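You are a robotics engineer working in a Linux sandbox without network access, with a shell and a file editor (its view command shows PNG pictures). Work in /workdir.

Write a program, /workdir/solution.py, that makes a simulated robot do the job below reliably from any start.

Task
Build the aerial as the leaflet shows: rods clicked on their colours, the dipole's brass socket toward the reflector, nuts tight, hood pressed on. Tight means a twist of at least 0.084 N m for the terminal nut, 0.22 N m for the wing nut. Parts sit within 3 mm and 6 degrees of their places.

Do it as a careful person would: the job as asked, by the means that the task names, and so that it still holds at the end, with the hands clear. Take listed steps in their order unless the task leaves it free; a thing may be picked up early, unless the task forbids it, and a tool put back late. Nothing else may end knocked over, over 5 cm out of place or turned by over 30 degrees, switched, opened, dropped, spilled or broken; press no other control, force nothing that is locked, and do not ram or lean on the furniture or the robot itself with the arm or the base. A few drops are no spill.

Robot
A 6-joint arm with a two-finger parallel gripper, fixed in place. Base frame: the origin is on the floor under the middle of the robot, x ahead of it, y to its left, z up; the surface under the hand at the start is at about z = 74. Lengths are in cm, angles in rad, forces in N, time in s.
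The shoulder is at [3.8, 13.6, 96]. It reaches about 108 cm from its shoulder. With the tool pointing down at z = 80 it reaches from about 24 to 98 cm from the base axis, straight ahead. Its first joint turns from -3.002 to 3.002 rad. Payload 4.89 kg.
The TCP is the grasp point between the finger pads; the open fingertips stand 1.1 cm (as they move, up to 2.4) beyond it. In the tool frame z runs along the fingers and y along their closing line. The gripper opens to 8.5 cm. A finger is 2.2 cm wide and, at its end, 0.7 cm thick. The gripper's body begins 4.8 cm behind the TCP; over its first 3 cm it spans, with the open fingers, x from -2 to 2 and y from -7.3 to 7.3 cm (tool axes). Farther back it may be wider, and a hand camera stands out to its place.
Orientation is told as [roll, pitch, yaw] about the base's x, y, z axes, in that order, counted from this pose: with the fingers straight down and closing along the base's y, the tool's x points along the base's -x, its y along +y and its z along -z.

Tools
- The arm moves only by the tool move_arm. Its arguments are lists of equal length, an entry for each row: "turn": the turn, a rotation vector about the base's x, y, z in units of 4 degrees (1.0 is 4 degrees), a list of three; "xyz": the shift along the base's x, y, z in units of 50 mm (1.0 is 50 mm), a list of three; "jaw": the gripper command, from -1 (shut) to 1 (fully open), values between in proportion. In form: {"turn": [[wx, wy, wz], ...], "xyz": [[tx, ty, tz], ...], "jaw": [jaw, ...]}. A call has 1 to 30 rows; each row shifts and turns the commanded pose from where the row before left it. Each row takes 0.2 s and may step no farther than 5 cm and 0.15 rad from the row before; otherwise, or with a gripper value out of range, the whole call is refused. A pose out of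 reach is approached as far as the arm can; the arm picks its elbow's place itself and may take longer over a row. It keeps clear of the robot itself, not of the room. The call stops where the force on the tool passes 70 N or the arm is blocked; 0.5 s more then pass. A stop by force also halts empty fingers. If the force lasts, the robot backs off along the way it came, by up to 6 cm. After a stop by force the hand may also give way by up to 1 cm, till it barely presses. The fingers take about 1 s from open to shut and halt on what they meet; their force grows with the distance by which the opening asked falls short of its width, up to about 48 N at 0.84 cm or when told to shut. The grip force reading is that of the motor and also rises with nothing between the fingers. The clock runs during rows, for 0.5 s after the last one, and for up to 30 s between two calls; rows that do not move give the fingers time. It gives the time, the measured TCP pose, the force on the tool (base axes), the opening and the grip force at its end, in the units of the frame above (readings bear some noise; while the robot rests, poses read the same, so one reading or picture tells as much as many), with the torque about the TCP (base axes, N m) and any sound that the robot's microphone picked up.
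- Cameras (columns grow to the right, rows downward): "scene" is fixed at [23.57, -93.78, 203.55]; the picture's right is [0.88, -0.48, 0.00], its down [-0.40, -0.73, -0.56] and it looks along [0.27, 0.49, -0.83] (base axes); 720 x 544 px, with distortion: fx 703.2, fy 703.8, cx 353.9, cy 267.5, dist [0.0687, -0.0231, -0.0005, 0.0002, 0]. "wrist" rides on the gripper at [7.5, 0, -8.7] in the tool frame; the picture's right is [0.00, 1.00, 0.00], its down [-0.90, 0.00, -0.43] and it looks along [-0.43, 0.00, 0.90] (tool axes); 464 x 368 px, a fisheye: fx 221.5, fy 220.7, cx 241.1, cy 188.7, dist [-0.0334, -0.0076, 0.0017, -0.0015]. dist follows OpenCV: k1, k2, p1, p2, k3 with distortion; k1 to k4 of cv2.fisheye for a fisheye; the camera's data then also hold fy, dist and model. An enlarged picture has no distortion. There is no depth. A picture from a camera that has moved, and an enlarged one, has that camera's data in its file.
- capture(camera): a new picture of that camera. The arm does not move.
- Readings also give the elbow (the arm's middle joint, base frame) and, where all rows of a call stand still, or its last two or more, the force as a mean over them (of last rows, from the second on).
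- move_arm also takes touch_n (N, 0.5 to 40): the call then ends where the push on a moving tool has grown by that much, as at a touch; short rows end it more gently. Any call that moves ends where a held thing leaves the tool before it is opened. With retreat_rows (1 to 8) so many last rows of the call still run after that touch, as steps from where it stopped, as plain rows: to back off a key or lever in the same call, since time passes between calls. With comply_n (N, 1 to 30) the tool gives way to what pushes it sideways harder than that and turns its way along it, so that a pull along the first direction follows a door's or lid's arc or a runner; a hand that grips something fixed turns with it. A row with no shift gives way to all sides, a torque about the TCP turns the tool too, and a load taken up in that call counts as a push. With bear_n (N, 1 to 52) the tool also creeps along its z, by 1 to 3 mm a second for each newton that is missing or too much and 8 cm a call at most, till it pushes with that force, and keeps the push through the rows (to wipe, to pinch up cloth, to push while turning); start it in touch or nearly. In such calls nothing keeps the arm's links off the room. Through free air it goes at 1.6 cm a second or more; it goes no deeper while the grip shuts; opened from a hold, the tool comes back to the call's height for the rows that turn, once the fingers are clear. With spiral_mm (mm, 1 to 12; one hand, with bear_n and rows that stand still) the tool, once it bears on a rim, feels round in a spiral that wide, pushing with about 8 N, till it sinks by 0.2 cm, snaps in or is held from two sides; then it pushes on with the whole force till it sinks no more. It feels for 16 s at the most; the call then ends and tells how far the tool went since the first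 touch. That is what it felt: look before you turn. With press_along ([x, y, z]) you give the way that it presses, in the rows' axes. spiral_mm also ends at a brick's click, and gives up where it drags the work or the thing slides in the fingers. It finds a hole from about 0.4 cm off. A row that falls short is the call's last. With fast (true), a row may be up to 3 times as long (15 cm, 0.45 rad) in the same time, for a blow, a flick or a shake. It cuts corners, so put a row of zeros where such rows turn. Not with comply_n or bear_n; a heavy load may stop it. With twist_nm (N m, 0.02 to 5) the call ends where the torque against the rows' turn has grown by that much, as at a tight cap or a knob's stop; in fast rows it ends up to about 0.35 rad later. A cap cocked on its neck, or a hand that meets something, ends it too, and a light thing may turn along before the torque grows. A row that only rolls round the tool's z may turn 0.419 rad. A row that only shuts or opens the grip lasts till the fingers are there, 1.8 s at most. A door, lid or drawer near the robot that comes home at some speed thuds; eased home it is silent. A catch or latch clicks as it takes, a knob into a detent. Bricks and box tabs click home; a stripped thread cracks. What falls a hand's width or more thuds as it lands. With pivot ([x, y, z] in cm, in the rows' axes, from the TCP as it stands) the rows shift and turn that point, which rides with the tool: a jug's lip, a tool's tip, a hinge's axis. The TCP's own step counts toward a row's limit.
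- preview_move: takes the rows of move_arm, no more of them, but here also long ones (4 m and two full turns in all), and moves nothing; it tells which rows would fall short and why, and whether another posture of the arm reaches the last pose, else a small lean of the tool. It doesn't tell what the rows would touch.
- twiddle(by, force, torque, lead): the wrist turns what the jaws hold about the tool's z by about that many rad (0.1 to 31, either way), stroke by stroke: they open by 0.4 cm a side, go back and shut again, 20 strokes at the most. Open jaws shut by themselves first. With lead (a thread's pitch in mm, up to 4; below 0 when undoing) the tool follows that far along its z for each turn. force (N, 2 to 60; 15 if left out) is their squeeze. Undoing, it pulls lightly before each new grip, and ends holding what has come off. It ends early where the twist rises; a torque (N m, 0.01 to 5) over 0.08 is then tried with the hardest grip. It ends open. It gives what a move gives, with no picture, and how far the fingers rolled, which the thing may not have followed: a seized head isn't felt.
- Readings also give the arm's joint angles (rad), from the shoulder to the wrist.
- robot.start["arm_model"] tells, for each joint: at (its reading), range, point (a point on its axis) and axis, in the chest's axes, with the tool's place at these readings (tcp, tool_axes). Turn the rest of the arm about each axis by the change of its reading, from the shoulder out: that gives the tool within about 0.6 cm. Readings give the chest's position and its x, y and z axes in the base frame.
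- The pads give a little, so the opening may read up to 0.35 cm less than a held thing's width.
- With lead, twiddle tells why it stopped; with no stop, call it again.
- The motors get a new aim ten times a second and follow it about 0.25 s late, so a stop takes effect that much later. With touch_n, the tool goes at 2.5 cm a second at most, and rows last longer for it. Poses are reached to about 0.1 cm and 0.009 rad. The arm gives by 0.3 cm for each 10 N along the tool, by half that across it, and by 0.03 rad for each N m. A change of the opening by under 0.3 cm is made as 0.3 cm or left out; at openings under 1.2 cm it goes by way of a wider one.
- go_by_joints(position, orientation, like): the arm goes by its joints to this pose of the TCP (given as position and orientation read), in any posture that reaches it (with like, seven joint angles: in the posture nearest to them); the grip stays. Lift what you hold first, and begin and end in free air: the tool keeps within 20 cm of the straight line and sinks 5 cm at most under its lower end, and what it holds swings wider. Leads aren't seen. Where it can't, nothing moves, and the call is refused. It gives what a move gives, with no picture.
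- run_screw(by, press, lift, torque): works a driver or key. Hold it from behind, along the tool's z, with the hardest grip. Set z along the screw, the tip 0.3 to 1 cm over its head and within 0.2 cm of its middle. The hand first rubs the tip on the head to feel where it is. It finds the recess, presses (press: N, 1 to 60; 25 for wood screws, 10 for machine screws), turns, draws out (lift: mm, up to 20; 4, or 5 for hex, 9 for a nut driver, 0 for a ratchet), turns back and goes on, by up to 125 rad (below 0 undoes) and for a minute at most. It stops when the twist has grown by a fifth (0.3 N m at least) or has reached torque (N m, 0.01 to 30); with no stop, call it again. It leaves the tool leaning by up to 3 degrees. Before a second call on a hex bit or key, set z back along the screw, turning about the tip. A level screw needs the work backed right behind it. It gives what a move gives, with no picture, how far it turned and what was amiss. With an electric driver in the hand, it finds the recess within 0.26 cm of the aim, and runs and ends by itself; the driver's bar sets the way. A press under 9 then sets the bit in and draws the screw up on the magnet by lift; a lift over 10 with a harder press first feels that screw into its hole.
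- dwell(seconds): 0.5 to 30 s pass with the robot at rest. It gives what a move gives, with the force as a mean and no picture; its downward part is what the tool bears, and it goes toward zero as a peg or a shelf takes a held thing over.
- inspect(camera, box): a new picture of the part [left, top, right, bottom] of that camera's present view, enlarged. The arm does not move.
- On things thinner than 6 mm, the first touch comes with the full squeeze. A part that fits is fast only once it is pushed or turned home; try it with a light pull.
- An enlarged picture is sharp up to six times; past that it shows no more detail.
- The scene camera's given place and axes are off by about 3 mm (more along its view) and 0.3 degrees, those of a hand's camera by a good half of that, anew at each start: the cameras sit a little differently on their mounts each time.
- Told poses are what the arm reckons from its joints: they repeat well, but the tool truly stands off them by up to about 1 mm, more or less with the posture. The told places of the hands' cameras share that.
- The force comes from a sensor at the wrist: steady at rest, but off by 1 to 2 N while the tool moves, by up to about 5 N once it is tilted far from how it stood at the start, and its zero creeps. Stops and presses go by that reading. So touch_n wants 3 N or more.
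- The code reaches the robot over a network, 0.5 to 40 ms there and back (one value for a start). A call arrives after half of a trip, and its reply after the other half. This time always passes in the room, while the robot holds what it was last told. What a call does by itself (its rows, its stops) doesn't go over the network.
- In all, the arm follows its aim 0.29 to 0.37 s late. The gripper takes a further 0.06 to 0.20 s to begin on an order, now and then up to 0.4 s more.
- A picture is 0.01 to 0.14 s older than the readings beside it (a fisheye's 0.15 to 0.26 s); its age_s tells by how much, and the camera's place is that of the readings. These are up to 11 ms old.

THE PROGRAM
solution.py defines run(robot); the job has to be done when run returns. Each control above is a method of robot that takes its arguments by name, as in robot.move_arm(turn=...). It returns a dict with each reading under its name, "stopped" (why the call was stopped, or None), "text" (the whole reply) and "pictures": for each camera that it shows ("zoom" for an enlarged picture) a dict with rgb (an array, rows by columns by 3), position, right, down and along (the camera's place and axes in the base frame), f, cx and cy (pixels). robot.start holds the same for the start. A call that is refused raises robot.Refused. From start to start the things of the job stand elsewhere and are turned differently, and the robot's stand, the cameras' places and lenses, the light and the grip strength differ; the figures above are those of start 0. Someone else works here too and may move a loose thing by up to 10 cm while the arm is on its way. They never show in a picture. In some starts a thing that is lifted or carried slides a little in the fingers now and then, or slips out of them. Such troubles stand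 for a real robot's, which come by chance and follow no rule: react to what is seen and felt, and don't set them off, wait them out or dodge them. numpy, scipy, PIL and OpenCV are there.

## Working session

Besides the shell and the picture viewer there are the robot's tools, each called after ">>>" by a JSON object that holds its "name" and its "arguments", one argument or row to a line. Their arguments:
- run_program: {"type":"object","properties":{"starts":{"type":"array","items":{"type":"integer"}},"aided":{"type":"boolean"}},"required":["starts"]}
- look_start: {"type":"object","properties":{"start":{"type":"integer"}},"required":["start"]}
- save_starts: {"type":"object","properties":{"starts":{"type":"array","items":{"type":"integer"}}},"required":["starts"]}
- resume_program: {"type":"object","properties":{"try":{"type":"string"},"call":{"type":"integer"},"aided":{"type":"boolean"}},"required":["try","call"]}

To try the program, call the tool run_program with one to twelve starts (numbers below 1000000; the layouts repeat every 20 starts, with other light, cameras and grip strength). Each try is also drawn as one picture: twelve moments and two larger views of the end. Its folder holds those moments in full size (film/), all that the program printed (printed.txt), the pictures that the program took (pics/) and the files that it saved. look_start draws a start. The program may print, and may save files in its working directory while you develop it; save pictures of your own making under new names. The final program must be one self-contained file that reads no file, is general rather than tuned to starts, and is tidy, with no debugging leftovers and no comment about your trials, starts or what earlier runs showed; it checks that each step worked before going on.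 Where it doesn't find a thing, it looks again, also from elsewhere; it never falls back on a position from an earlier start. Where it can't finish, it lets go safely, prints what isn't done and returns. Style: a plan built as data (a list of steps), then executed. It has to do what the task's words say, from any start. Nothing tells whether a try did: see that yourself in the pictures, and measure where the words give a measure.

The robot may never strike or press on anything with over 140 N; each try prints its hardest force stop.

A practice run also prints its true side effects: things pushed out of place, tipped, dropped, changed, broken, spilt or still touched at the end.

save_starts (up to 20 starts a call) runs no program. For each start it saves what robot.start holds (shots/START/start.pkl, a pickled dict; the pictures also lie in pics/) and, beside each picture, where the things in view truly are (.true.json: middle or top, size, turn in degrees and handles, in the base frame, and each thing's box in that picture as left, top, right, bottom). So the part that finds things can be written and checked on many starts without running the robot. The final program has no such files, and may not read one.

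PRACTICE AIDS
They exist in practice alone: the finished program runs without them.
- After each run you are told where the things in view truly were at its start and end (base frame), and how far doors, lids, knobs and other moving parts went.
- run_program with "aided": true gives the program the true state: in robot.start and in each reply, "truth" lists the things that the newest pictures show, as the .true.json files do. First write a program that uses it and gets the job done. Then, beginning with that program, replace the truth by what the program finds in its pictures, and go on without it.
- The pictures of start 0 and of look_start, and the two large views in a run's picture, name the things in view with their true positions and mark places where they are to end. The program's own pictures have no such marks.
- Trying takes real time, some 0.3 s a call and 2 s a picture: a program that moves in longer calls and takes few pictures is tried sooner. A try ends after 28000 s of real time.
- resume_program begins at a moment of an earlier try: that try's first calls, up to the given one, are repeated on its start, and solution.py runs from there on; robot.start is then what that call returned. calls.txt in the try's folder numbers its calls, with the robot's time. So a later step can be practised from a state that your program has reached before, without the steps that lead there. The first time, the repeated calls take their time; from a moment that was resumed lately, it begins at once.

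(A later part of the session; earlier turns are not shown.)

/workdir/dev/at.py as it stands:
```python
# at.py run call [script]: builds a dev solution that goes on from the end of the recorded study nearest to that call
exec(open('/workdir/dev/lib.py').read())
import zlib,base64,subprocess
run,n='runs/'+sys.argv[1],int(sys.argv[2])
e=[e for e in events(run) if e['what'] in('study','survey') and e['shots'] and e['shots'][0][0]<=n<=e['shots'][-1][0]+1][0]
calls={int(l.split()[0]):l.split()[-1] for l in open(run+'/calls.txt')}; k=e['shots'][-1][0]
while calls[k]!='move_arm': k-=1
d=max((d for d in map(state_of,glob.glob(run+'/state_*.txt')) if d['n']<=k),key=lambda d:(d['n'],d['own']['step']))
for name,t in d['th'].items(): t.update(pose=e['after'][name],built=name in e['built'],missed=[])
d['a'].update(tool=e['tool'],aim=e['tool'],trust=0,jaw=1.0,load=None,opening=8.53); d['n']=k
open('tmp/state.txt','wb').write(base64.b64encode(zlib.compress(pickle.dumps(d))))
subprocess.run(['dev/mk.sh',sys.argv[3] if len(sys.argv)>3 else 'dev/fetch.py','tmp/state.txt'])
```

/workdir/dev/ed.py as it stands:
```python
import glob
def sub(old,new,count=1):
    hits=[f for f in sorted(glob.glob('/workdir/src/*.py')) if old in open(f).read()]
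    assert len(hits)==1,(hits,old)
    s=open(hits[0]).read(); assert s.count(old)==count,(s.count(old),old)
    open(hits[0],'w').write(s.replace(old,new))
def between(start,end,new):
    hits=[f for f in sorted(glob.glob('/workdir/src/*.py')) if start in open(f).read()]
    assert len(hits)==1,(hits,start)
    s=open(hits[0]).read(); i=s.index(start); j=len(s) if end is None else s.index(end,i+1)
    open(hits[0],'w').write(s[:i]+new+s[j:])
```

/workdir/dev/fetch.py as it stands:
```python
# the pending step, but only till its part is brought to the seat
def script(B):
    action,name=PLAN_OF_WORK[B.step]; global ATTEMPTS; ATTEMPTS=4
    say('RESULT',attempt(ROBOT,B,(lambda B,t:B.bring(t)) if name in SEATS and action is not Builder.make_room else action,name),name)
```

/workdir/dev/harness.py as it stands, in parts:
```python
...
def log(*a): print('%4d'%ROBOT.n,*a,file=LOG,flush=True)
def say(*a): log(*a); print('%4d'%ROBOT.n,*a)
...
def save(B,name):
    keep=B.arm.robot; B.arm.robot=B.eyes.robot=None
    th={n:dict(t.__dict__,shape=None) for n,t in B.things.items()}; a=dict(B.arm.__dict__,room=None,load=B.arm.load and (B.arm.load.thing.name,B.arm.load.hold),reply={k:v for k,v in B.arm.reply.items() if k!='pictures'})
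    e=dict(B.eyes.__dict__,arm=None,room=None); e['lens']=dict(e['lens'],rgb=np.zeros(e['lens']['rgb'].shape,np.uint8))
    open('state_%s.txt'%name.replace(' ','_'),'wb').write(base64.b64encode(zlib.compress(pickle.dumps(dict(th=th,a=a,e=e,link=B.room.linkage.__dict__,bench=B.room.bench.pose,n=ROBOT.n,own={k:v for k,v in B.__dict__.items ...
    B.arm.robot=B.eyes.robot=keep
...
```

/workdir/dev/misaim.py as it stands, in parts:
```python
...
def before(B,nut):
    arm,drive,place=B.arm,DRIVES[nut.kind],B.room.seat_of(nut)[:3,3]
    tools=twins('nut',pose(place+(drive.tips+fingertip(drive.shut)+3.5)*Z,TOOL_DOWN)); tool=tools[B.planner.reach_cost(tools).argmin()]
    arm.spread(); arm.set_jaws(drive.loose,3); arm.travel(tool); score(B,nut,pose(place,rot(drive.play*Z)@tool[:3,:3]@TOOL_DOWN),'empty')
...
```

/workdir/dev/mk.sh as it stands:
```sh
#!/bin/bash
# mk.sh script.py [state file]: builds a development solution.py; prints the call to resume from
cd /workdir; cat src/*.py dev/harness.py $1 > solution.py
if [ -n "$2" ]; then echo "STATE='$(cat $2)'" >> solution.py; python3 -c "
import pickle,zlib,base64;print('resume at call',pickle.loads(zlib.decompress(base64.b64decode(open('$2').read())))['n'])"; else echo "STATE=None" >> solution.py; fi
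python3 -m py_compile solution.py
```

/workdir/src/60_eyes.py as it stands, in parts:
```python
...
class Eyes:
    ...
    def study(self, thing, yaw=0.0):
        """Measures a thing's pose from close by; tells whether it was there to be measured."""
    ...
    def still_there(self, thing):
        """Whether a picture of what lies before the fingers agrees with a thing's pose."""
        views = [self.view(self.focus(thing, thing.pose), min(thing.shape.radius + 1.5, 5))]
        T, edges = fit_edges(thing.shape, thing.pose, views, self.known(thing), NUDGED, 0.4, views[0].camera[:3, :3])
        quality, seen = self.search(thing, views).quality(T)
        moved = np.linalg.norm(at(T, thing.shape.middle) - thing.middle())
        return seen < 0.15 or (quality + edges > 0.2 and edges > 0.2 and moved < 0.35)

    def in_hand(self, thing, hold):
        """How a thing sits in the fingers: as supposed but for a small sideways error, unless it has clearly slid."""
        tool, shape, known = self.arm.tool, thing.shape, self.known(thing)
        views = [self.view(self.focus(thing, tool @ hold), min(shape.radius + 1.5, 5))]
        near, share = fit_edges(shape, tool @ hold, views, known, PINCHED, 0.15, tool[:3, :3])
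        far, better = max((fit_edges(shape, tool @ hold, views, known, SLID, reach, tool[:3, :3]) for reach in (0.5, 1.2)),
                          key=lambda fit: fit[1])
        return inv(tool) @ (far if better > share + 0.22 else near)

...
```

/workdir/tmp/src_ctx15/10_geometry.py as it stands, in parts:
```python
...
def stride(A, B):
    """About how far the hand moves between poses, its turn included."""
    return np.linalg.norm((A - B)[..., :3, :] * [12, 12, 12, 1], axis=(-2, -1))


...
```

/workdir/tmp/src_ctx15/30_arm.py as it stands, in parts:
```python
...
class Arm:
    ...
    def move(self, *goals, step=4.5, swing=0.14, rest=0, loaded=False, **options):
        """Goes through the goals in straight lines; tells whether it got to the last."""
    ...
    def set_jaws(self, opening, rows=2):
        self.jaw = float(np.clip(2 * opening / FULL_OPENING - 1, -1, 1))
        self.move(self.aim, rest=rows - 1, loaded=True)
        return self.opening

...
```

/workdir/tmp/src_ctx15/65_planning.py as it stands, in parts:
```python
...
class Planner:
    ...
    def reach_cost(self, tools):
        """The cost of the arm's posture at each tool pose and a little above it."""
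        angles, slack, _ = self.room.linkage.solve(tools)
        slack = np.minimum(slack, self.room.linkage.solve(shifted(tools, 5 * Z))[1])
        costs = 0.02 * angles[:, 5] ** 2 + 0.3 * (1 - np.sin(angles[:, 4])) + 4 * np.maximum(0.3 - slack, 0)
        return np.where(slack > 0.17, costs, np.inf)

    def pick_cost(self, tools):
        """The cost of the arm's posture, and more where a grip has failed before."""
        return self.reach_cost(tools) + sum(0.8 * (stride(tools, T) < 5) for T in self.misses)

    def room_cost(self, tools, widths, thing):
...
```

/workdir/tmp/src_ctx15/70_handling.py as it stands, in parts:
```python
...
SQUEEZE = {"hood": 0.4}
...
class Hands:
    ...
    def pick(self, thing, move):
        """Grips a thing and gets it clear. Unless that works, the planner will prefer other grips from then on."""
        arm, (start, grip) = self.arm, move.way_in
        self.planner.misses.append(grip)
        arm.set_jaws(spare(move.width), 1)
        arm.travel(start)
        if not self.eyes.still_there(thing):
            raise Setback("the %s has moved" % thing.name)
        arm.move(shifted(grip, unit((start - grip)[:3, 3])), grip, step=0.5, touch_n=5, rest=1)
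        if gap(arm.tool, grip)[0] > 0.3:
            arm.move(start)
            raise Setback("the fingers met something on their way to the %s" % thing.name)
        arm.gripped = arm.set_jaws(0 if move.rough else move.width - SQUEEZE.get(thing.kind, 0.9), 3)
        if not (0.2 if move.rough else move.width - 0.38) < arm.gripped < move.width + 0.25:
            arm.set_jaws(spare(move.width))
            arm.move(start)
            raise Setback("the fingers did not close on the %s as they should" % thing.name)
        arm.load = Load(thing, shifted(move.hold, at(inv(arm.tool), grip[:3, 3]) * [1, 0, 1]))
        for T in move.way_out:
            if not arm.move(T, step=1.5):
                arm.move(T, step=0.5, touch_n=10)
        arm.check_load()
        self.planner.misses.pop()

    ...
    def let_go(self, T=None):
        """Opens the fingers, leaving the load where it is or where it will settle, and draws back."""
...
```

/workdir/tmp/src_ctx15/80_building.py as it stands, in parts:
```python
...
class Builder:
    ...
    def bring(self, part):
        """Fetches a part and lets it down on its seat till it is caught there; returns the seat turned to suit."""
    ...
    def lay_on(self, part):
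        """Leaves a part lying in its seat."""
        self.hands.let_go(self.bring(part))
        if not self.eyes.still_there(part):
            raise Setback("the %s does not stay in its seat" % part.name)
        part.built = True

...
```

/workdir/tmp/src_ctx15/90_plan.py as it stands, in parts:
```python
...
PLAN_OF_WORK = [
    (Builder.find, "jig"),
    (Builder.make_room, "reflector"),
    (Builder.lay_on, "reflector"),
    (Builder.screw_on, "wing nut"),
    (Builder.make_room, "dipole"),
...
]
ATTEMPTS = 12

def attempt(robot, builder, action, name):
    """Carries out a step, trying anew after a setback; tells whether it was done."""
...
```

```bash
cd /workdir && sed -n 1,138p src/30_arm.py | sed -n 15,138p; grep -n "hood" runs/094_start201/log.txt | head -40
```

```text
class Arm:
    """Moves the tool and keeps track of its commanded pose (aim), its measured pose (tool) and its load."""

    def __init__(self, robot, room):
        self.robot, self.room = robot, room
        self.jaw, self.load, self.gripped, self.heard = 1.0, None, 0.0, ""
        self.note(robot.start)
        self.aim, self.trust = self.tool, 4

    def note(self, reply):
        self.reply = reply
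        self.tool = pose(reply["position"], Rotation.from_euler("xyz", reply["orientation"]).as_matrix() @ TOOL_DOWN)
        self.opening = reply["opening"]
        self.force = np.array(reply["wrist_force"], float)
        self.torque = np.array(reply["moment"], float)
        self.heard += str(reply.get("heard", ""))

    def rows(self, poses):
        before = np.concatenate([self.aim[None], poses[:-1]])
        turns = rotvec(poses[:, :3, :3] @ np.swapaxes(before[:, :3, :3], 1, 2))
        return dict(turn=(turns / np.radians(4)).tolist(), xyz=((poses - before)[:, :3, 3] / 5).tolist(),
                    jaw=[self.jaw] * len(poses))

    def move(self, *goals, step=4.5, swing=0.14, rest=0, loaded=False, **options):
        """Goes through the goals in straight lines; tells whether it got to the last."""
        poses = np.concatenate([line(a, b, step, swing) for a, b in zip((self.aim,) + goals, goals)]
                               + [goals[-1][None]] * rest)
        yields = "comply_n" in options or "bear_n" in options
        for first in range(0, len(poses), 30):
            part = poses[first:first + 30]
            self.note(self.robot.move_arm(**self.rows(part), **options))
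            if "out of reach" in self.reply["text"]:
                self.back_off(np.concatenate([self.aim[None], part]))
                raise Setback("the arm does not reach there")
            if self.reply["stopped"]:
                self.halted(np.concatenate([self.aim[None], part]), yields)
                return False
            self.aim = part[-1]
        if yields:
            self.aim, self.trust = self.tool, 0
        elif not loaded:
            self.reckon()
        return True

    def travel(self, goal):
        """Goes to a pose by a free way, and comes to rest there."""
        for _ in range(3):
            width = self.opening if self.load else max(self.opening, self.asked())
            paths = (self.room.route(self.aim, goal, width, self.load, margin) for margin in (2.0, 0.9))
            path = next((path for path in paths if path is not None), None)
            if path is None:
                self.move(self.room.roomier(self.aim, width, self.load), step=1.5, touch_n=10)
                raise Setback("there is no free way")
            arrived = self.move(*path, step=4.9, swing=0.149, rest=2)
            self.check_load()
            if arrived:
                return
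            if not self.load:
                break
        raise Setback("the arm was stopped on its way")

    def check_load(self):
        """Makes sure that what was gripped is still between the fingers, and in the same way."""
        if self.load and (self.reply["stopped"] or self.opening < self.gripped - 0.2):
            self.dwell()
        if self.load and self.opening < self.gripped - 0.2:
            thing, self.gripped = self.load.thing, self.opening
            if self.opening > self.asked() + 0.25:
                raise Setback("the %s has turned in the fingers" % thing.name)
            thing.pose = self.load = None
            raise Setback("the %s slipped out of the fingers" % thing.name)

    def asked(self):
        """The opening that the fingers have been told to take."""
        return (self.jaw + 1) * FULL_OPENING / 2

    def back_off(self, path):
        """Goes back a little along a path on which the arm has stuck, and shuns that pose from now on."""
        self.room.shunned.append(self.tool)
        self.aim, earlier = self.tool, path[max(stride(path, self.tool).argmin() - 2, 0)]
        self.note(self.robot.move_arm(**self.rows(np.concatenate([line(self.aim, earlier, 4.5, 0.14), earlier[None]]))))
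        self.aim, self.trust = self.tool, 0

    def halted(self, path, yields):
        """After a stop the commanded pose lies on the path, as far along as the tool got."""
        fine = np.concatenate([path[:1]] + [line(a, b, 0.02, 0.004) for a, b in zip(path, path[1:])])
        off = np.linalg.norm((fine - self.tool)[:, :3] * [5, 5, 5, 1], axis=(1, 2))
        on_path = not yields and off.min() < 0.25
        self.aim, self.trust = (fine[off.argmin()], min(self.trust, 3)) if on_path else (self.tool, 0)

    def reckon(self):
        """In free air the tool stands at its aim on average, so each arrival corrects the aim a little."""
        distance, angle = gap(self.aim, self.tool)
        self.trust = 0 if distance > 0.25 or angle > 0.03 else self.trust
        share = max(1 / (self.trust + 1), 0.12)
        turn = rot(share * rotvec(self.tool[:3, :3] @ self.aim[:3, :3].T))
        self.aim = pose((self.aim + share * (self.tool - self.aim))[:3, 3], turn @ self.aim[:3, :3])
        self.trust += 1

    def set_jaws(self, opening, rows=2):
        self.jaw = float(np.clip(2 * opening / FULL_OPENING - 1, -1, 1))
        self.move(self.aim, rest=rows - 1, loaded=True)
        return self.opening

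    def spread(self):
        """Has the fingers open wide during the next move, after rising to where there is room for that."""
        lifts = shifted(self.aim, np.array([0, 2, 4, 7, 11])[:, None] * Z)
        roomy = np.argmax(self.room.hand_gap(lifts, FULL_OPENING) > 1.0) if self.jaw < 1 else 0
        if roomy:
            self.travel(lifts[roomy])
        self.jaw = 1.0

    def dwell(self, seconds=0.5):
        self.note(self.robot.dwell(seconds=seconds))

    def roll(self, tool=None):
        """The reading of the arm's last joint, as it is or at a tool pose."""
        return self.room.linkage.solve(self.aim if tool is None else tool)[0][5]

    def roll_by(self, angle, swing=0.41, **options):
        """Turns the tool about its own z, which drives a nut in if the angle is above zero."""
        return self.move(*(self.aim @ pose(axes=rot(share * angle * Z)) for share in (0.5, 1)), swing=swing, **options)


183: 872 study hood True [66.2 -17.3 75.9] tilt 12 lift 0.00 
184: 872 pick hood w4.20 lean 12/0 hold [-0.00 -0.00 2.12] out [0.0 0.0 3.0] to [36.2 36.1 81.6] tilt 0
186: 878 DROPPING hood near [57 19 89] lean 5
188: 880 SETBACK the hood slipped out of the fingers op [4.21, 4.21, 3.83, 3.83]
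190: 910 study hood True [59.4 12.5 76.2] tilt 23 lift 0.00 
199: 947 study hood False [51.7 13.0 75.6] tilt 1 lift 0.04 
200: 956 study hood True [51.3 12.9 76.1] tilt 89 lift 0.00 
201: 956 pick hood w2.90 lean 0/0 hold [0.00 0.00 2.26] out [0.0 0.0 3.0] to [76.9 -19.6 76.1] tilt 89
203: 964   in_hand hood near [0.05 0.06 0.00][0.0 0.0 -0.0] 0.56 far [0.06 0.06 0.02][0.0 0.5 -0.0] 0.66 
205: 978 study hood True [75.6 -19.2 76.1] tilt 22 lift 0.00 
206: 978 pick hood w4.20 lean 22/0 hold [-0.00 -0.00 2.12] out [0.0 -0.0 3.0] to [36.2 36.1 81.6] tilt 0
208: 986   in_hand hood near [0.10 0.04 0.00][-0.0 -0.0 0.0] 0.18 far [-0.10 1.21 0.81][0.0 0.1 0.0] 0.25 
209: 988   brought hood [-0.05 -0.01 -0.01]
210: 991   still_there hood False
211: 991 SETBACK the hood does not stay in its seat op [3.83, 4.91, 4.91, None]
212:1000 study hood False
214:1031 study hood True [75.5 -19.0 76.1] tilt 21 lift 0.00 
215:1031 pick hood w4.20 lean 21/0 hold [-0.00 -0.00 2.12] out [0.0 -0.0 3.0] to [36.2 36.1 81.6] tilt 0
217:1039   in_hand hood near [0.14 0.02 0.00][-0.0 -0.0 0.0] 0.17 far [-0.88 0.95 0.07][0.0 -5.5 0.0] 0.26 
218:1041   brought hood [-0.00 -0.03 0.06]
219:1044   still_there hood False
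220:1044 SETBACK the hood does not stay in its seat op [3.83, 4.91, 4.91, None]
221:1053 study hood False
223:1084 study hood True [75.3 -19.1 76.1] tilt 21 lift 0.00 
224:1084 pick hood w4.20 lean 21/0 hold [0.00 0.00 2.12] out [-0.0 0.0 3.0] to [36.2 36.1 81.6] tilt 0
226:1092   in_hand hood near [0.11 0.03 0.00][-0.0 -0.0 0.0] 0.16 far [-0.84 1.03 -0.10][0.0 -4.1 0.0] 0.26 
227:1094   brought hood [0.00 -0.01 -0.02]
228:1097   still_there hood False
229:1097 SETBACK the hood does not stay in its seat op [3.81, 4.91, 4.91, None]
230:1106 study hood False
232:1137 study hood True [75.1 -19.1 76.2] tilt 21 lift 0.00 
233:1137 pick hood w4.20 lean 21/0 hold [0.00 0.00 2.12] out [0.0 0.0 3.0] to [36.2 36.1 81.6] tilt 0
235:1145   in_hand hood near [0.12 0.05 0.00][-0.0 -0.0 0.0] 0.15 far [0.47 -0.81 0.51][-0.0 2.4 -0.0] 0.31 
236:1147   brought hood [-0.01 -0.03 -0.02]
237:1150   still_there hood False
238:1150 SETBACK the hood does not stay in its seat op [3.81, 4.91, 4.91, None]
239:1159 study hood False
241:1190 study hood True [75.0 -19.1 76.1] tilt 21 lift 0.00 
242:1190 pick hood w4.20 lean 21/0 hold [-0.00 -0.00 2.12] out [0.0 0.0 3.0] to [36.2 36.1 81.6] tilt 0
243:1197 SETBACK the fingers did not close on the hood as they should op [5.21, 3.81, 5.21, 5.21]
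```

```bash
cd /workdir && cat dev/harness.py | head -120; cat dev/drop.py
```

```text
# ======================= development harness (not part of the solution)
import pickle,base64,zlib,time,traceback
def f2(x,n=2): return '['+' '.join('%.*f'%(n,v) for v in np.ravel(x))+']'
def lean(T): return np.degrees(np.arccos(np.clip(-T[2,2],-1,1)))
def tilt_of(T): return np.degrees(np.arccos(np.clip(T[2,2],-1,1)))
LOG=open('log.txt','w')
def log(*a): print('%4d'%ROBOT.n,*a,file=LOG,flush=True)
def say(*a): log(*a); print('%4d'%ROBOT.n,*a)
class Spy:
    def __init__(s,robot,n=0): s.r=robot; s.n=n; s.start=robot.start; s.Refused=robot.Refused; s.truth=[]; s.ops=s.op=[]
    def __getattr__(s,name):
        f=getattr(s.r,name)
        def call(**k):
            r=f(**k); s.n+=1; s.ops=(s.ops+[r.get('opening')])[-4:]; s.op=s.ops; s.truth=r.get('truth') or s.truth
            o={a:b for a,b in k.items() if a not in('turn','xyz','jaw','camera','box')}
            t=r.get('text',''); extra=[l for l in t.split('\n') if any(w in l.lower() for w in('heard','sound','click','thud','crack','stopp','rolled','sank','sink','spiral','first touch','reach'))]
            if name!='inspect' and (o and o!={'touch_n':5} and 'twist_nm' not in o and name!='dwell' or r.get('stopped') or extra) and 'position' in r:
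                log('   ',name,o,len(k.get('jaw',[])),'p',f2(r['position']),'F',f2(r['wrist_force'],1),'M',f2(r['moment']),'op',r['opening'],(r.get('stopped') or '').split(';')[0].replace('the force on the tool changed by as much as was asked','touch'),' | '.join(e for e in extra if not e.startswith('stopped'))[:400])
            return r
        return call
def trace(cls,name,show):
    f=getattr(cls,name)
    def g(s,*a,**k):
        pre=show(s,*a) if show else None
        r=f(s,*a,**k)
        if pre: pre(r)
        return r
    setattr(cls,name,g)
def rel(A,B,axes=np.eye(3),c=(0,0,0)): return f2((at(A,c)-at(B,c))@axes)+f2(np.degrees(rotvec(A[:3,:3]@B[:3,:3].T))@axes,1)
NAMES={'reflector bar':'reflector','balun board':'balun','wing nut':'wing nut','folded dipole':'dipole','terminal nut':'nut','weather hood':'hood'}
def vs(t,T):
    c=[x for x in ROBOT.truth if 'size' in x and (NAMES.get(x['name'])==t.kind or x['name']=='director rod' and t.kind.endswith('rod') and abs(x['size'][1]-ROD_LENGTHS[t.kind[:-4]])<.1)]
    if not c or T is None: return ''
    m=at(T,t.shape.middle); x=min(c,key=lambda x:np.linalg.norm(m-x['centre'])); return 'ERR %s tilt %d/%d'%(f2(m-x['centre']),round(tilt_of(T)),x['tilt'])
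trace(Eyes,'study',lambda s,t,*a:lambda r:log('study',t.name,r,*(() if t.pose is None else (f2(t.middle(),1),'tilt %d lift %.2f'%(tilt_of(t.pose),lowest(t.shape,t.pose)),vs(t,t.pose)))))
trace(Eyes,'identify',lambda s,*a:lambda r:log('identify missing',[n for n,t in s.room.things.items() if t.pose is None]))
FITS=[]
_fit=fit_edges
def fit_edges(*a):
    r=_fit(*a); FITS[:]=FITS[-2:]+[r]; Eyes.last=(*FITS[0],*max(FITS[-2:],key=lambda f:f[1])); return r
trace(Eyes,'in_hand',lambda s,t,H:lambda r:log('  in_hand',t.name,'near',rel(s.last[0],s.arm.tool@H,s.arm.tool[:3,:3],t.shape.middle),'%.2f'%s.last[1],'far',rel(s.last[2],s.arm.tool@H,s.arm.tool[:3,:3],t.shape.middle),'%.2f'%s.last[3],vs(t,s.arm.tool@r)))
trace(Hands,'pick',lambda s,t,m:(log('pick',t.name,'w%.2f lean %d/%d'%(m.width,lean(m.way_in[1]),lean(m.target@inv(m.hold))),'hold',f2(at(m.hold,t.shape.middle)),'out',f2((m.way_out[-1]-m.way_in[1])[:3,3],1),'to',f2(m.target[:3,3],1),'tilt %d'%tilt_of(m.target)),lambda r:log('  gripped',s.arm.gripped))[1])
SIDE=[]
trace(Arm,'note',lambda s,r:lambda _:SIDE.append(np.hypot(*s.force[:2])))
trace(Builder,'stroke',lambda s,n,c,b:(SIDE.clear(),lambda r:log('  stroke',n.name,f2(s.arm.tool[:3,3]-c),f2(s.arm.force,1),len(r)-3,f2(r[-6:]),'side',f2(SIDE[-9:],0)))[1])
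trace(Builder,'bring',lambda s,p:lambda r:log('  brought',p.name,f2(s.offset(r))))
trace(Eyes,'still_there',lambda s,p:lambda r:r or log('  still_there',p.name,r))
EVENTS,SHOTS=[],[]
trace(Eyes,'view',lambda s,*a:lambda r:SHOTS.append((ROBOT.n,r.tool,r.opening)))
def record(name):
    def show(s,*a):
        e=dict(what=name,name=a[0].name if a and isinstance(a[0],Thing) else None,arg=a[1:],poses={n:t.pose for n,t in s.room.things.items()},built=[n for n,t in s.room.things.items() if t.built]); k=len(SHOTS)
        def post(r):
            e.update(shots=SHOTS[k:],result=r,after={n:t.pose for n,t in s.room.things.items()},truth=ROBOT.truth,C=s.correction,gains=s.gains,bench=s.room.bench.pose,tool=s.arm.tool); EVENTS.append(e)
            with open('events.pkl','ab') as f: pickle.dump(e,f)
        return post
    trace(Eyes,name,show)
for _n in ('study','in_hand','still_there','survey'): record(_n)
_init=Setback.__init__
Setback.__init__=lambda s,*a:(say('SETBACK',*a,'op',ROBOT.op),_init(s,*a))[1]
def save(B,name):
    keep=B.arm.robot; B.arm.robot=B.eyes.robot=None
    th={n:dict(t.__dict__,shape=None) for n,t in B.things.items()}; a=dict(B.arm.__dict__,room=None,load=B.arm.load and (B.arm.load.thing.name,B.arm.load.hold),reply={k:v for k,v in B.arm.reply.items() if k!='pictures'})
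    e=dict(B.eyes.__dict__,arm=None,room=None); e['lens']=dict(e['lens'],rgb=np.zeros(e['lens']['rgb'].shape,np.uint8))
    open('state_%s.txt'%name.replace(' ','_'),'wb').write(base64.b64encode(zlib.compress(pickle.dumps(dict(th=th,a=a,e=e,link=B.room.linkage.__dict__,bench=B.room.bench.pose,n=ROBOT.n,own={k:v for k,v in B.__dict__.items() if k not in('things','room','arm','eyes','planner','hands')})))))
    B.arm.robot=B.eyes.robot=keep
def restore(robot,blob):
    d=pickle.loads(zlib.decompress(base64.b64decode(blob))); B=Builder.__new__(Builder); robot.n=d['n']; B.__dict__.update(d['own'])
    B.things={n:Thing(n,t['kind']) for n,t in d['th'].items()}
    for n,t in d['th'].items(): B.things[n].__dict__.update({k:v for k,v in t.items() if k!='shape'})
    L=Linkage.__new__(Linkage); L.__dict__.update(d['link']); B.room=Room(L,B.things); B.room.bench.pose=d['bench']
    B.arm=Arm.__new__(Arm); B.arm.heard=''; B.arm.__dict__.update(d['a'],robot=robot,room=B.room); l=B.arm.load; B.arm.load=l and Load(B.things[l[0]],l[1])
    B.eyes=Eyes.__new__(Eyes); B.eyes.__dict__.update(d['e'],robot=robot,arm=B.arm,room=B.room)
    B.planner=Planner(B.room); B.hands=Hands(B.arm,B.eyes,B.planner); return B
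def run(robot):
    global ROBOT
    ROBOT=Spy(robot); B=restore(ROBOT,STATE) if STATE else Builder(ROBOT)
    script(B)
def retry(B,f,*a):
    for k in range(4):
        try: B.hands.free(); return f(*a)
        except Setback: pass
    raise RuntimeError('gave up')
def height(B,seat): return (B.arm.tool@B.arm.load.hold-seat)[:3,3]
def snap(B,p,r=3): B.eyes.view(p,r)
DICE=np.random.default_rng(); DROPPED=[]
_rows=Arm.rows
def rows(s,poses):
    r=_rows(s,poses); n=len(poses)
    if s.load and getattr(s,'travelling',False) and n>9 and s.load.thing.name not in DROPPED and DICE.random()<(.3 if 'rod' in s.load.thing.name else .7):
        i=DICE.integers(0,n-7); DROPPED.append(s.load.thing.name); say('DROPPING',s.load.thing.name,'near',f2(poses[i+2][:3,3],0),'lean %d'%lean(poses[i+2]))
        for j in range(i,i+4): r['jaw'][j]=min(s.jaw+.6,1)
        s.late=True
    return r
Arm.rows=rows
_travel=Arm.travel
def travel(s,g):
    s.travelling=True
    try: return _travel(s,g)
    finally: s.travelling=False
Arm.travel=travel
def script(B):
    t0=time.process_time()
    for i,(action,name) in enumerate(PLAN_OF_WORK):
        if i<getattr(B,'step',0): continue
        ok=attempt(ROBOT,B,action,name); B.step=i+1; save(B,'%02d'%i); log('=== done',ok,action.__name__,name,'t',B.arm.reply.get('t'),'cpu %d'%(time.process_time()-t0))
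        if not ok: say('FAILED',action.__name__,name); return
    say('BUILT')
```

```bash
cd /workdir && cat runs/0[6-9]*/log.txt | grep -A3 "pick hood" | grep -E "pick hood|gripped" | awk '/pick hood/{w=$4} /gripped/{print w,$3}' | sort | uniq -c | sort -k2,2 -k3,3n | head -50; cat runs/0[6-9]*/log.txt | awk '/ pick /{for(i=1;i<=NF;i++) if($i ~ /^w[0-9]/){w=substr($i,2); k=$(i-1)}} /  gripped/{printf "%s %.1f %.2f\n",k,w,$3-w}' | awk '{key=$1" "$2; n[key]++; if(!(key in lo)||$3<lo[key])lo[key]=$3; if(!(key in hi)||$3>hi[key])hi[key]=$3} END{for(k in n) print k,n[k],lo[k],hi[k]}' | sort
```

```text
      1 w2.90 2.83
      4 w4.20 3.83
     20 w4.20 4.19
     21 w4.20 4.2
     13 w4.20 4.21
      8 w4.20 4.22
      2 w4.20 4.24
      2 w7.40 7.4
      1 w7.40 7.41
balun 1.3 6 -0.11 -0.09
balun 1.8 63 -0.02 0.02
dipole 0.6 1 0.08 0.08
dipole 4.2 87 -0.01 0.06
dipole 7.4 8 -0.01 0.01
hood 2.9 1 -0.07 -0.07
hood 4.2 68 -0.37 0.04
hood 7.4 3 0.00 0.01
nut 1.0 1 -0.59 -0.59
nut 1.3 306 -0.13 0.00
nut 1.4 1 -0.02 -0.02
nut 1.5 1 -0.30 -0.30
nut 1.7 12 -0.03 0.07
nut 1.8 1 -0.94 -0.94
nut 2.0 1 -1.73 -1.73
nut 2.2 1 -0.29 -0.29
nut 2.5 1 -0.78 -0.78
nut 3.5 2 -1.79 -1.78
nut 3.7 154 -0.04 0.04
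reflector 0.8 7 0.00 0.00
reflector 1.8 82 -0.02 0.02
reflector 2.5 10 0.03 0.04
rod 0.6 30 0.20 0.21
rod 2.0 288 -0.02 0.08
rod 2.5 366 0.03 0.05
rod 3.0 32 -0.01 0.01
```

```bash
cd /workdir && cat > tmp/e1.py <<'E'
exec(open('/workdir/dev/ed.py').read())
sub('''        arm.gripped = arm.set_jaws(0 if move.rough else move.width - SQUEEZE.get(thing.kind, 0.9), 3)
        if not (0.2 if move.rough else move.width - 0.38) < arm.gripped < move.width + 0.25:
''','''        squeeze = SQUEEZE.get(thing.kind, 0.9)
        arm.gripped = arm.set_jaws(0 if move.rough else move.width - squeeze, 3)
        if not (0.2 if move.rough else move.width - 0.42 * squeeze) < arm.gripped < move.width + 0.25:
''')
sub('''        """Leaves a part lying in its seat."""
        self.hands.let_go(self.bring(part))
        if not self.eyes.still_there(part):
''','''        """Leaves a part lying in its seat. A leaning hand sees that poorly, so the part is then measured from above."""
        self.hands.let_go(self.bring(part))
        check = self.eyes.still_there if self.arm.aim[2, 2] < -0.9 else self.eyes.measures_true
        if not check(part):
''')
sub('''    def in_hand(self, thing, hold):
''','''    def measures_true(self, thing):
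        """Whether a new measurement bears out a thing's pose; if not, the measurement takes its place."""
        supposed, middle = thing.pose, thing.middle()
        if self.study(thing) and np.linalg.norm(thing.middle() - middle) < 0.45:
            thing.pose = supposed
        return thing.pose is supposed

    def in_hand(self, thing, hold):
''')
E
python3 tmp/e1.py && grep -n "wing nut" runs/094_start200/log.txt | grep -v stroke | cut -c1-170 | head -50; grep -n "reflector" runs/094_start202/log.txt | cut -c1-190 | head -30; sed -n 124,135p src/40_motion.py; sed -n 170,186p src/40_motion.py
```

```text
2:  60 study wing nut True [55.6 -36.3 74.7] tilt 90 lift 0.01 
29: 193 study wing nut True [55.9 -35.8 74.6] tilt 120 lift 0.00 
30: 193 pick wing nut w3.70 lean 50/41 hold [-0.43 -0.00 2.25] out [0.0 0.0 3.0] to [51.6 -34.7 74.3] tilt 28
32: 199 DROPPING wing nut near [52 -34 81] lean 33
33: 201 SETBACK the wing nut slipped out of the fingers op [3.72, 3.72, 2.85, 2.85]
35: 237 study wing nut True [61.3 -41.9 74.7] tilt 89 lift 0.00 
44: 274 study wing nut False [56.8 -42.1 74.7] tilt 90 lift 0.00 
45: 283 study wing nut True [56.8 -42.1 74.7] tilt 89 lift -0.01 
46: 283 pick wing nut w3.50 lean 6/6 hold [0.00 0.10 2.08] out [-0.0 0.0 3.0] to [57.4 -41.6 74.7] tilt 89
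49: 303 study wing nut True [51.8 -34.8 74.7] tilt 90 lift 0.00 
50: 303 pick wing nut w1.66 lean 16/18 hold [-0.18 -0.00 2.33] out [-0.0 0.0 3.0] to [51.3 -34.4 74.9] tilt 108
52: 310 SETBACK the fingers did not close on the wing nut as they should op [2.58, 0.84, 2.62, 2.62]
53: 319 study wing nut True [50.8 -34.6 74.7] tilt 89 lift -0.00 
54: 319 pick wing nut w1.66 lean 16/18 hold [-0.18 -0.00 2.33] out [-0.0 0.0 3.0] to [51.3 -34.4 74.9] tilt 108
55: 326 SETBACK the fingers did not close on the wing nut as they should op [2.7, 0.8, 2.62, 2.62]
56: 335 study wing nut True [50.4 -34.7 74.7] tilt 89 lift 0.00 
57: 335 pick wing nut w1.66 lean 16/18 hold [-0.18 -0.00 2.33] out [0.0 0.0 3.0] to [51.3 -34.4 74.9] tilt 108
58: 342 SETBACK the fingers did not close on the wing nut as they should op [2.7, 0.8, 2.62, 2.62]
59: 351 study wing nut True [50.1 -34.7 74.7] tilt 89 lift -0.00 
60: 351 pick wing nut w1.66 lean 16/18 hold [-0.18 -0.00 2.33] out [0.0 0.0 3.0] to [51.3 -34.4 74.9] tilt 108
61: 358 SETBACK the fingers did not close on the wing nut as they should op [2.7, 0.8, 2.7, 2.7]
62: 367 study wing nut True [49.8 -34.9 74.7] tilt 89 lift -0.00 
63: 367 pick wing nut w1.66 lean 16/18 hold [-0.18 -0.00 2.33] out [-0.0 0.0 3.0] to [51.3 -34.4 74.9] tilt 108
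64: 374 SETBACK the fingers did not close on the wing nut as they should op [2.58, 0.84, 2.62, 2.62]
65: 383 study wing nut True [49.2 -35.1 74.6] tilt 120 lift -0.00 
66: 383 pick wing nut w3.70 lean 55/36 hold [-0.45 -0.00 2.18] out [0.0 0.0 3.0] to [51.6 -34.7 74.3] tilt 28
68: 391   in_hand wing nut near [-0.03 0.04 -0.00][-0.0 -0.0 0.0] 0.63 far [-0.02 0.04 -0.02][-0.0 -0.1 0.0] 0.66 
70: 404 study wing nut True [51.3 -34.5 74.8] tilt 0 lift 0.00 
71: 404 pick wing nut w3.70 lean 0/0 hold [0.00 0.00 2.10] out [0.0 -0.0 3.0] to [66.3 12.8 80.8] tilt 0
73: 412   in_hand wing nut near [-0.06 0.05 -0.00][-0.0 -0.0 0.0] 0.54 far [-0.12 0.05 0.08][-0.0 0.0 0.0] 0.61 
75: 415   brought wing nut [0.03 0.02 0.63]
91: 487 === done True screw_on wing nut t 705.3 cpu 64
22: 139 === done True make_room reflector t 188.4 cpu 38
23: 148 study reflector True [43.0 -41.5 75.0] tilt 0 lift -0.00 
24: 148 pick reflector w1.80 lean 0/0 hold [-2.52 0.00 2.33] out [0.0 0.0 3.0] to [61.3 12.9 80.0] tilt 0
26: 154 DROPPING reflector near [46 -36 88] lean 0
27: 156 SETBACK the reflector slipped out of the fingers op [1.8, 1.8, 0.95, 0.95]
29: 186 study reflector True [45.2 -41.5 74.9] tilt 89 lift -0.01 
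30: 186 pick reflector w2.52 lean 34/54 hold [-1.78 0.00 1.19] out [-0.0 1.0 1.4] to [61.3 12.9 80.0] tilt 0
32: 191 SETBACK the fingers met something on their way to the reflector op [3.53, None, 3.53, 3.53]
33: 200 study reflector True [45.2 -41.5 74.9] tilt 89 lift -0.02 
34: 200 pick reflector w2.52 lean 34/54 hold [-1.78 0.00 1.19] out [0.9 0.3 1.3] to [61.3 12.9 80.0] tilt 0
36: 205 SETBACK the fingers met something on their way to the reflector op [3.56, None, 3.56, 3.56]
37: 214 study reflector True [44.8 -41.4 74.9] tilt 89 lift -0.03 
38: 214 pick reflector w2.52 lean 29/59 hold [-1.66 -0.00 1.52] out [1.1 -0.3 1.3] to [61.3 12.9 80.0] tilt 0
40: 224   in_hand reflector near [-0.00 -0.03 -0.00][-0.0 0.0 -0.0] 0.25 far [-0.16 -0.02 -0.20][0.0 0.3 -0.0] 0.45 
43: 231   brought reflector [0.32 0.06 -0.02]
44: 234 === done True lay_on reflector t 322.8 cpu 53
    def guesses(self):
        return [] if self.pose is None else [self.pose]

    def lose(self):
        """Notes that the thing is not to be found where it was thought to be."""
        self.missed.append(self.middle())
        self.pose = None

    def possible(self, places):
        """Which places are not among those where a close look found nothing."""
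        return np.all([np.linalg.norm(places - miss, axis=-1) > 3 for miss in self.missed] + [np.ones(len(places))], 0)

    def may_hold(self, thing, points):
        """Where a thing's middle may be: over the bench, clear of wall and leaflet, and high only if it is on the aerial."""
        leaflet, fit = self.things["leaflet"], self.inland(points) > -2
        fit &= carry(inv(self.bench.pose), points)[..., 1] < BENCH_HALF[1] - 4
        if leaflet.pose is not None:
            fit &= (np.abs(carry(inv(leaflet.pose), points)[..., :2]) > leaflet.shape.high[:2] + 1.0).any(-1)
        if thing.name in SEATS and self.things["jig"].pose is not None:
            fit &= (points[..., 2] < BENCH_Z + 5) | (self.off_site(points) < 0)
        return fit & ~self.buried(thing, points)

    def buried(self, thing, points):
        """Where a nut's middle would be inside another thing, whose shaded sides may pass for it."""
        if not thing.kind.endswith("nut") or not len(points):
            return np.zeros(len(points), bool)
        return self.clearance(points[:, None], 0.0, (thing,), bench=False) < -0.15

    def seat_of(self, part):
```

```bash
cd /workdir && cat > tmp/e1.py <<'E'
exec(open('/workdir/dev/ed.py').read())
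sub('''        """The cost of the arm's posture, and more where a grip has failed before."""
        return self.reach_cost(tools) + sum(0.8 * (stride(tools, T) < 5) for T in self.misses)
''','''        """The cost of the arm's posture, and more where a grip has failed before. One that keeps failing is mostly left out."""
        failures = sum(stride(tools, T) < 5 for T in self.misses)
        return self.reach_cost(tools) + np.where(failures > self.dice.geometric(0.5), np.inf, 0.8 * failures)
''')
sub('ATTEMPTS = 12','ATTEMPTS = 16')
E
python3 tmp/e1.py
cat > dev/part.py <<'E'
def script(B):
    t0=time.process_time(); first=getattr(B,'step',0)
    for i,(action,name) in enumerate(PLAN_OF_WORK):
        if i<first: continue
        if i>first+1: break
        ok=attempt(ROBOT,B,action,name); B.step=i+1; save(B,'%02d'%i); log('=== done',ok,action.__name__,name,'t',B.arm.reply.get('t'),'cpu %d'%(time.process_time()-t0))
        if not ok: say('FAILED',action.__name__,name); return
    say('PART DONE')
E
timeout 200 python3 dev/at.py 094_start202 210 dev/part.py
```

```text
resume at call 212
```

>>> {"name": "resume_program", "arguments": {
  "try": "094_start202",
  "call": 212
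}}

```text
start 202: the program ran to its end; ended at 559 s after 173 calls; force stops 0; side effects: none; picture: runs/095_start202/film.png
truly, at the start (base frame, cm): reflector bar middle [43.0, -41.6, 75.0], turned -178.0 degrees; balun board middle [86.3, -29.4, 74.6], turned -152.0 degrees; wing nut middle [47.5, -22.8, 74.7], turned 133.0 degrees; folded dipole middle [62.4, -31.6, 76.1], turned 40.0 degrees; terminal nut middle [49.4, -29.5, 74.6], turned -51.0 degrees; terminal nut middle [51.7, -10.0, 74.6], turned 105.0 degrees; weather hood middle [61.4, -55.3, 75.4], turned 109.0 degrees; director rod middle [46.5, 13.1, 75.0], turned -90.0 degrees; director rod middle [44.7, 24.5, 75.0], turned -93.0 degrees; director rod middle [62.1, 18.4, 75.0], turned 147.0 degrees; director rod middle [54.1, 3.3, 75.0], turned -151.0 degrees; director rod middle [61.8, 45.4, 75.0], turned -125.0 degrees; leaflet middle [84.4, 4.0, 87.3], turned -84.0 degrees
truly, at the end (base frame, cm): reflector bar middle [61.3, 12.8, 79.8], turned 90.0 degrees; balun board middle [86.3, -29.4, 74.6], turned -152.0 degrees; wing nut middle [61.3, 12.8, 81.7], turned 92.0 degrees; folded dipole middle [62.4, -31.6, 76.1], turned 40.0 degrees; terminal nut middle [49.4, -29.5, 74.6], turned -51.0 degrees; terminal nut middle [51.7, -10.0, 74.6], turned 105.0 degrees; weather hood middle [61.4, -55.3, 75.4], turned 109.0 degrees; director rod middle [47.7, 45.9, 75.5], turned 165.0 degrees; director rod middle [44.7, 24.5, 75.0], turned -93.0 degrees; director rod middle [70.1, 24.6, 75.0], turned 169.0 degrees; director rod middle [44.9, 0.9, 75.5], turned 15.0 degrees; director rod middle [61.8, 45.4, 75.0], turned -125.0 degrees; long batten middle [55.9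, 28.6, 75.2], turned -86.0 degrees; leaflet middle [84.4, 4.0, 87.3], turned -84.0 degrees
 250 SETBACK the reflector does not stay in its seat op [None, 8.51, None, None]
lay_on, reflector: the reflector does not stay in its seat
 385 PART DONE
```

```bash
cd /workdir && grep -v stroke runs/095_start202/log.txt | cut -c1-170 | head -30; timeout 200 python3 dev/at.py 094_start200 300 dev/part.py
```

```text
 221 study reflector True [44.8 -41.4 74.9] tilt 89 lift -0.03 
 221 pick reflector w2.52 lean 29/59 hold [-1.66 -0.00 1.52] out [0.8 0.6 1.4] to [61.3 12.9 80.0] tilt 0
 228   gripped 2.56
 231   in_hand reflector near [0.01 -0.01 0.00][0.0 -0.0 -0.0] 0.23 far [-0.22 -0.02 -0.26][-0.0 0.3 0.0] 0.47 
 233     move_arm {'touch_n': 5} 12 p [61.29 14.97 81.00] F [-0.1 -1.8 0.9] M [0.12 -0.03 0.01] op 2.56 stopped in row 3: touch 
 235     move_arm {'bear_n': 8, 'spiral_mm': 4, 'press_along': [0, 0, -1]} 10 p [61.29 15.47 79.05] F [0.3 -1.7 0.6] M [0.10 0.01 -0.10] op 2.56 stopped in row 10: it san
 238     move_arm {'touch_n': 5} 3 p [61.28 15.48 79.03] F [-0.3 -1.4 0.6] M [0.06 -0.03 0.00] op 2.56 stopped in row 3: touch 
 239   brought reflector [0.44 0.05 0.18]
 250 study reflector True [61.3 14.1 79.8] tilt 1 lift 4.82 
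 250 SETBACK the reflector does not stay in its seat op [None, 8.51, None, None]
 259 study reflector True [61.3 14.1 79.8] tilt 0 lift 4.78 
 259 pick reflector w1.80 lean 0/0 hold [-2.52 0.00 2.33] out [0.0 0.0 3.0] to [61.3 12.9 80.0] tilt 0
 265   gripped 1.8
 267   in_hand reflector near [-0.03 0.09 -0.00][0.0 0.0 0.0] 0.60 far [-0.02 0.09 -0.01][0.0 1.1 0.0] 0.73 
 269   brought reflector [0.01 -0.05 -0.01]
 272 === done True lay_on reflector t 371.6 cpu 11
 281 study wing nut True [47.6 -22.7 74.7] tilt 90 lift 0.01 
 281 pick wing nut w3.70 lean 10/51 hold [0.16 0.00 1.89] out [-0.0 -0.0 3.0] to [44.8 -19.6 74.3] tilt 28
 287   gripped 3.73
 289   in_hand wing nut near [0.10 -0.01 0.00][-0.0 0.0 0.0] 0.54 far [0.13 -0.01 -0.03][-0.0 0.5 0.0] 0.61 
 291     move_arm {'touch_n': 3} 8 p [44.64 -18.77 76.45] F [0.4 -1.5 1.3] M [0.12 0.03 -0.01] op 3.73 stopped in row 8: touch 
 303 study wing nut True [44.8 -19.3 74.8] tilt 0 lift 0.00 
 303 pick wing nut w3.70 lean 0/0 hold [-0.00 -0.00 2.10] out [0.0 0.0 3.0] to [61.3 12.9 80.8] tilt 0
 309   gripped 3.67
 311   in_hand wing nut near [-0.15 0.10 -0.00][0.0 0.0 -0.0] 0.54 far [-0.20 0.10 0.05][0.0 0.1 -0.0] 0.58 
 313     move_arm {'touch_n': 5} 8 p [61.23 12.78 84.35] F [0.0 0.1 1.2] M [0.06 0.04 0.03] op 3.67 stopped in row 6: touch 
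 314   brought wing nut [0.02 -0.01 0.61]
 316     move_arm {'bear_n': 4} 16 p [61.33 12.88 84.29] F [4.1 4.5 2.2] M [0.14 -0.11 0.06] op 3.67  
 379     move_arm {'twist_nm': 0.23099999999999998} 10 p [61.29 12.87 83.62] F [-0.2 -0.2 0.3] M [0.04 -0.02 0.03] op 1.64 stopped in row 10: the torque grew by the amoun
 385 === done True screw_on wing nut t 558.9 cpu 15
resume at call 301
```

>>> {"name": "resume_program", "arguments": {
  "try": "094_start200",
  "call": 301
}}

```text
start 200: the program ran to its end; ended at 645 s after 130 calls; force stops 0; side effects: none; picture: runs/096_start200/film.png
truly, at the start (base frame, cm): reflector bar middle [51.2, -50.9, 75.0], turned -173.0 degrees; balun board middle [73.3, -10.9, 74.6], turned -63.0 degrees; wing nut middle [55.7, -36.3, 74.7], turned 161.0 degrees; folded dipole middle [53.4, -20.0, 76.1], turned -129.0 degrees; terminal nut middle [80.7, -59.1, 74.6], turned -151.0 degrees; terminal nut middle [70.7, -29.0, 74.6], turned -158.0 degrees; weather hood middle [66.8, -51.0, 76.1], turned 162.0 degrees; director rod middle [73.0, 49.0, 75.0], turned 93.0 degrees; director rod middle [77.2, 43.6, 75.0], turned 49.0 degrees; director rod middle [73.6, 6.1, 75.0], turned 92.0 degrees; director rod middle [62.3, 30.6, 75.0], turned 163.0 degrees; director rod middle [53.7, 5.4, 75.0], turned 56.0 degrees; short batten middle [62.8, -35.0, 75.2], turned -90.0 degrees; narrow board middle [64.2, -47.2, 74.4], turned -93.0 degrees
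truly, at the end (base frame, cm): reflector bar middle [66.3, 12.8, 79.8], turned -90.0 degrees; balun board middle [73.3, -10.9, 74.6], turned -63.0 degrees; wing nut middle [66.3, 12.8, 81.7], turned -95.0 degrees; folded dipole middle [53.4, -20.0, 76.1], turned -129.0 degrees; terminal nut middle [80.7, -59.1, 74.6], turned -151.0 degrees; weather hood middle [67.0, -51.2, 76.1], turned 166.0 degrees; director rod middle [61.4, -60.5, 75.5], turned -66.0 degrees; director rod middle [77.2, 43.6, 75.0], turned 49.0 degrees; director rod middle [54.8, 24.9, 75.0], turned -105.0 degrees; director rod middle [62.3, 30.6, 75.0], turned 163.0 degrees; director rod middle [51.8, 45.9, 75.5], turned 165.0 degrees; long batten middle [71.2, 31.7, 75.2], turned -82.0 degrees; leaflet middle [96.2, -9.2, 87.3], turned -80.0 degrees
 317 SETBACK the fingers did not close on the wing nut as they should op [2.58, 0.8, 2.7, 2.7]
screw_on, wing nut: the fingers did not close on the wing nut as they should
 431 PART DONE
```

```bash
cd /workdir && grep -v stroke runs/096_start200/log.txt | cut -c1-170 | head -20; cp -r src tmp/src_ctx16; dev/mk.sh dev/drop.py
```

```text
 310 study wing nut True [51.8 -34.8 74.7] tilt 89 lift 0.00 
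 310 pick wing nut w1.66 lean 16/18 hold [-0.18 -0.00 2.33] out [-0.0 0.0 3.0] to [51.3 -34.4 74.9] tilt 108
 317 SETBACK the fingers did not close on the wing nut as they should op [2.58, 0.8, 2.7, 2.7]
 326 study wing nut True [51.0 -35.1 74.6] tilt 120 lift 0.00 
 326 pick wing nut w3.70 lean 55/36 hold [-0.45 -0.00 2.18] out [0.0 0.0 3.0] to [51.6 -34.7 74.3] tilt 28
 332   gripped 3.72
 334   in_hand wing nut near [-0.01 0.04 -0.00][-0.0 -0.0 0.0] 0.64 far [-0.00 0.04 -0.02][-0.0 -0.4 0.0] 0.65 
 336     move_arm {'touch_n': 3} 8 p [50.65 -33.79 76.51] F [0.3 0.1 2.0] M [0.11 0.12 -0.07] op 3.72 stopped in row 8: touch 
 348 study wing nut True [51.5 -34.6 74.8] tilt 0 lift 0.00 
 348 pick wing nut w3.70 lean 0/0 hold [0.00 0.00 2.10] out [0.0 0.0 3.0] to [66.3 12.8 80.8] tilt 0
 354   gripped 3.69
 356   in_hand wing nut near [-0.06 0.09 -0.00][0.0 -0.0 -0.0] 0.48 far [-0.13 0.09 0.09][0.0 0.1 -0.0] 0.58 
 358     move_arm {'touch_n': 5} 8 p [66.32 12.77 84.33] F [0.3 -0.2 0.8] M [0.05 0.02 -0.01] op 3.69 stopped in row 6: touch 
 359   brought wing nut [-0.01 0.02 0.62]
 361     move_arm {'bear_n': 4} 16 p [66.35 12.79 84.29] F [1.1 1.8 4.0] M [0.04 0.08 0.02] op 3.69  
 424     move_arm {'twist_nm': 0.23099999999999998} 10 p [66.34 12.77 83.56] F [0.2 -0.9 -0.2] M [0.13 0.07 0.06] op 1.6 stopped in row 10: the torque grew by the amount 
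 426     move_arm {} 2 p [66.33 12.79 83.56] F [-0.1 -0.7 -0.2] M [0.08 -0.02 -0.04] op 1.71 stopped in row 2: the held thing left the tool 
 431 === done True screw_on wing nut t 644.6 cpu 7
 431 === done True make_room dipole t 644.6 cpu 7
 431 PART DONE
```

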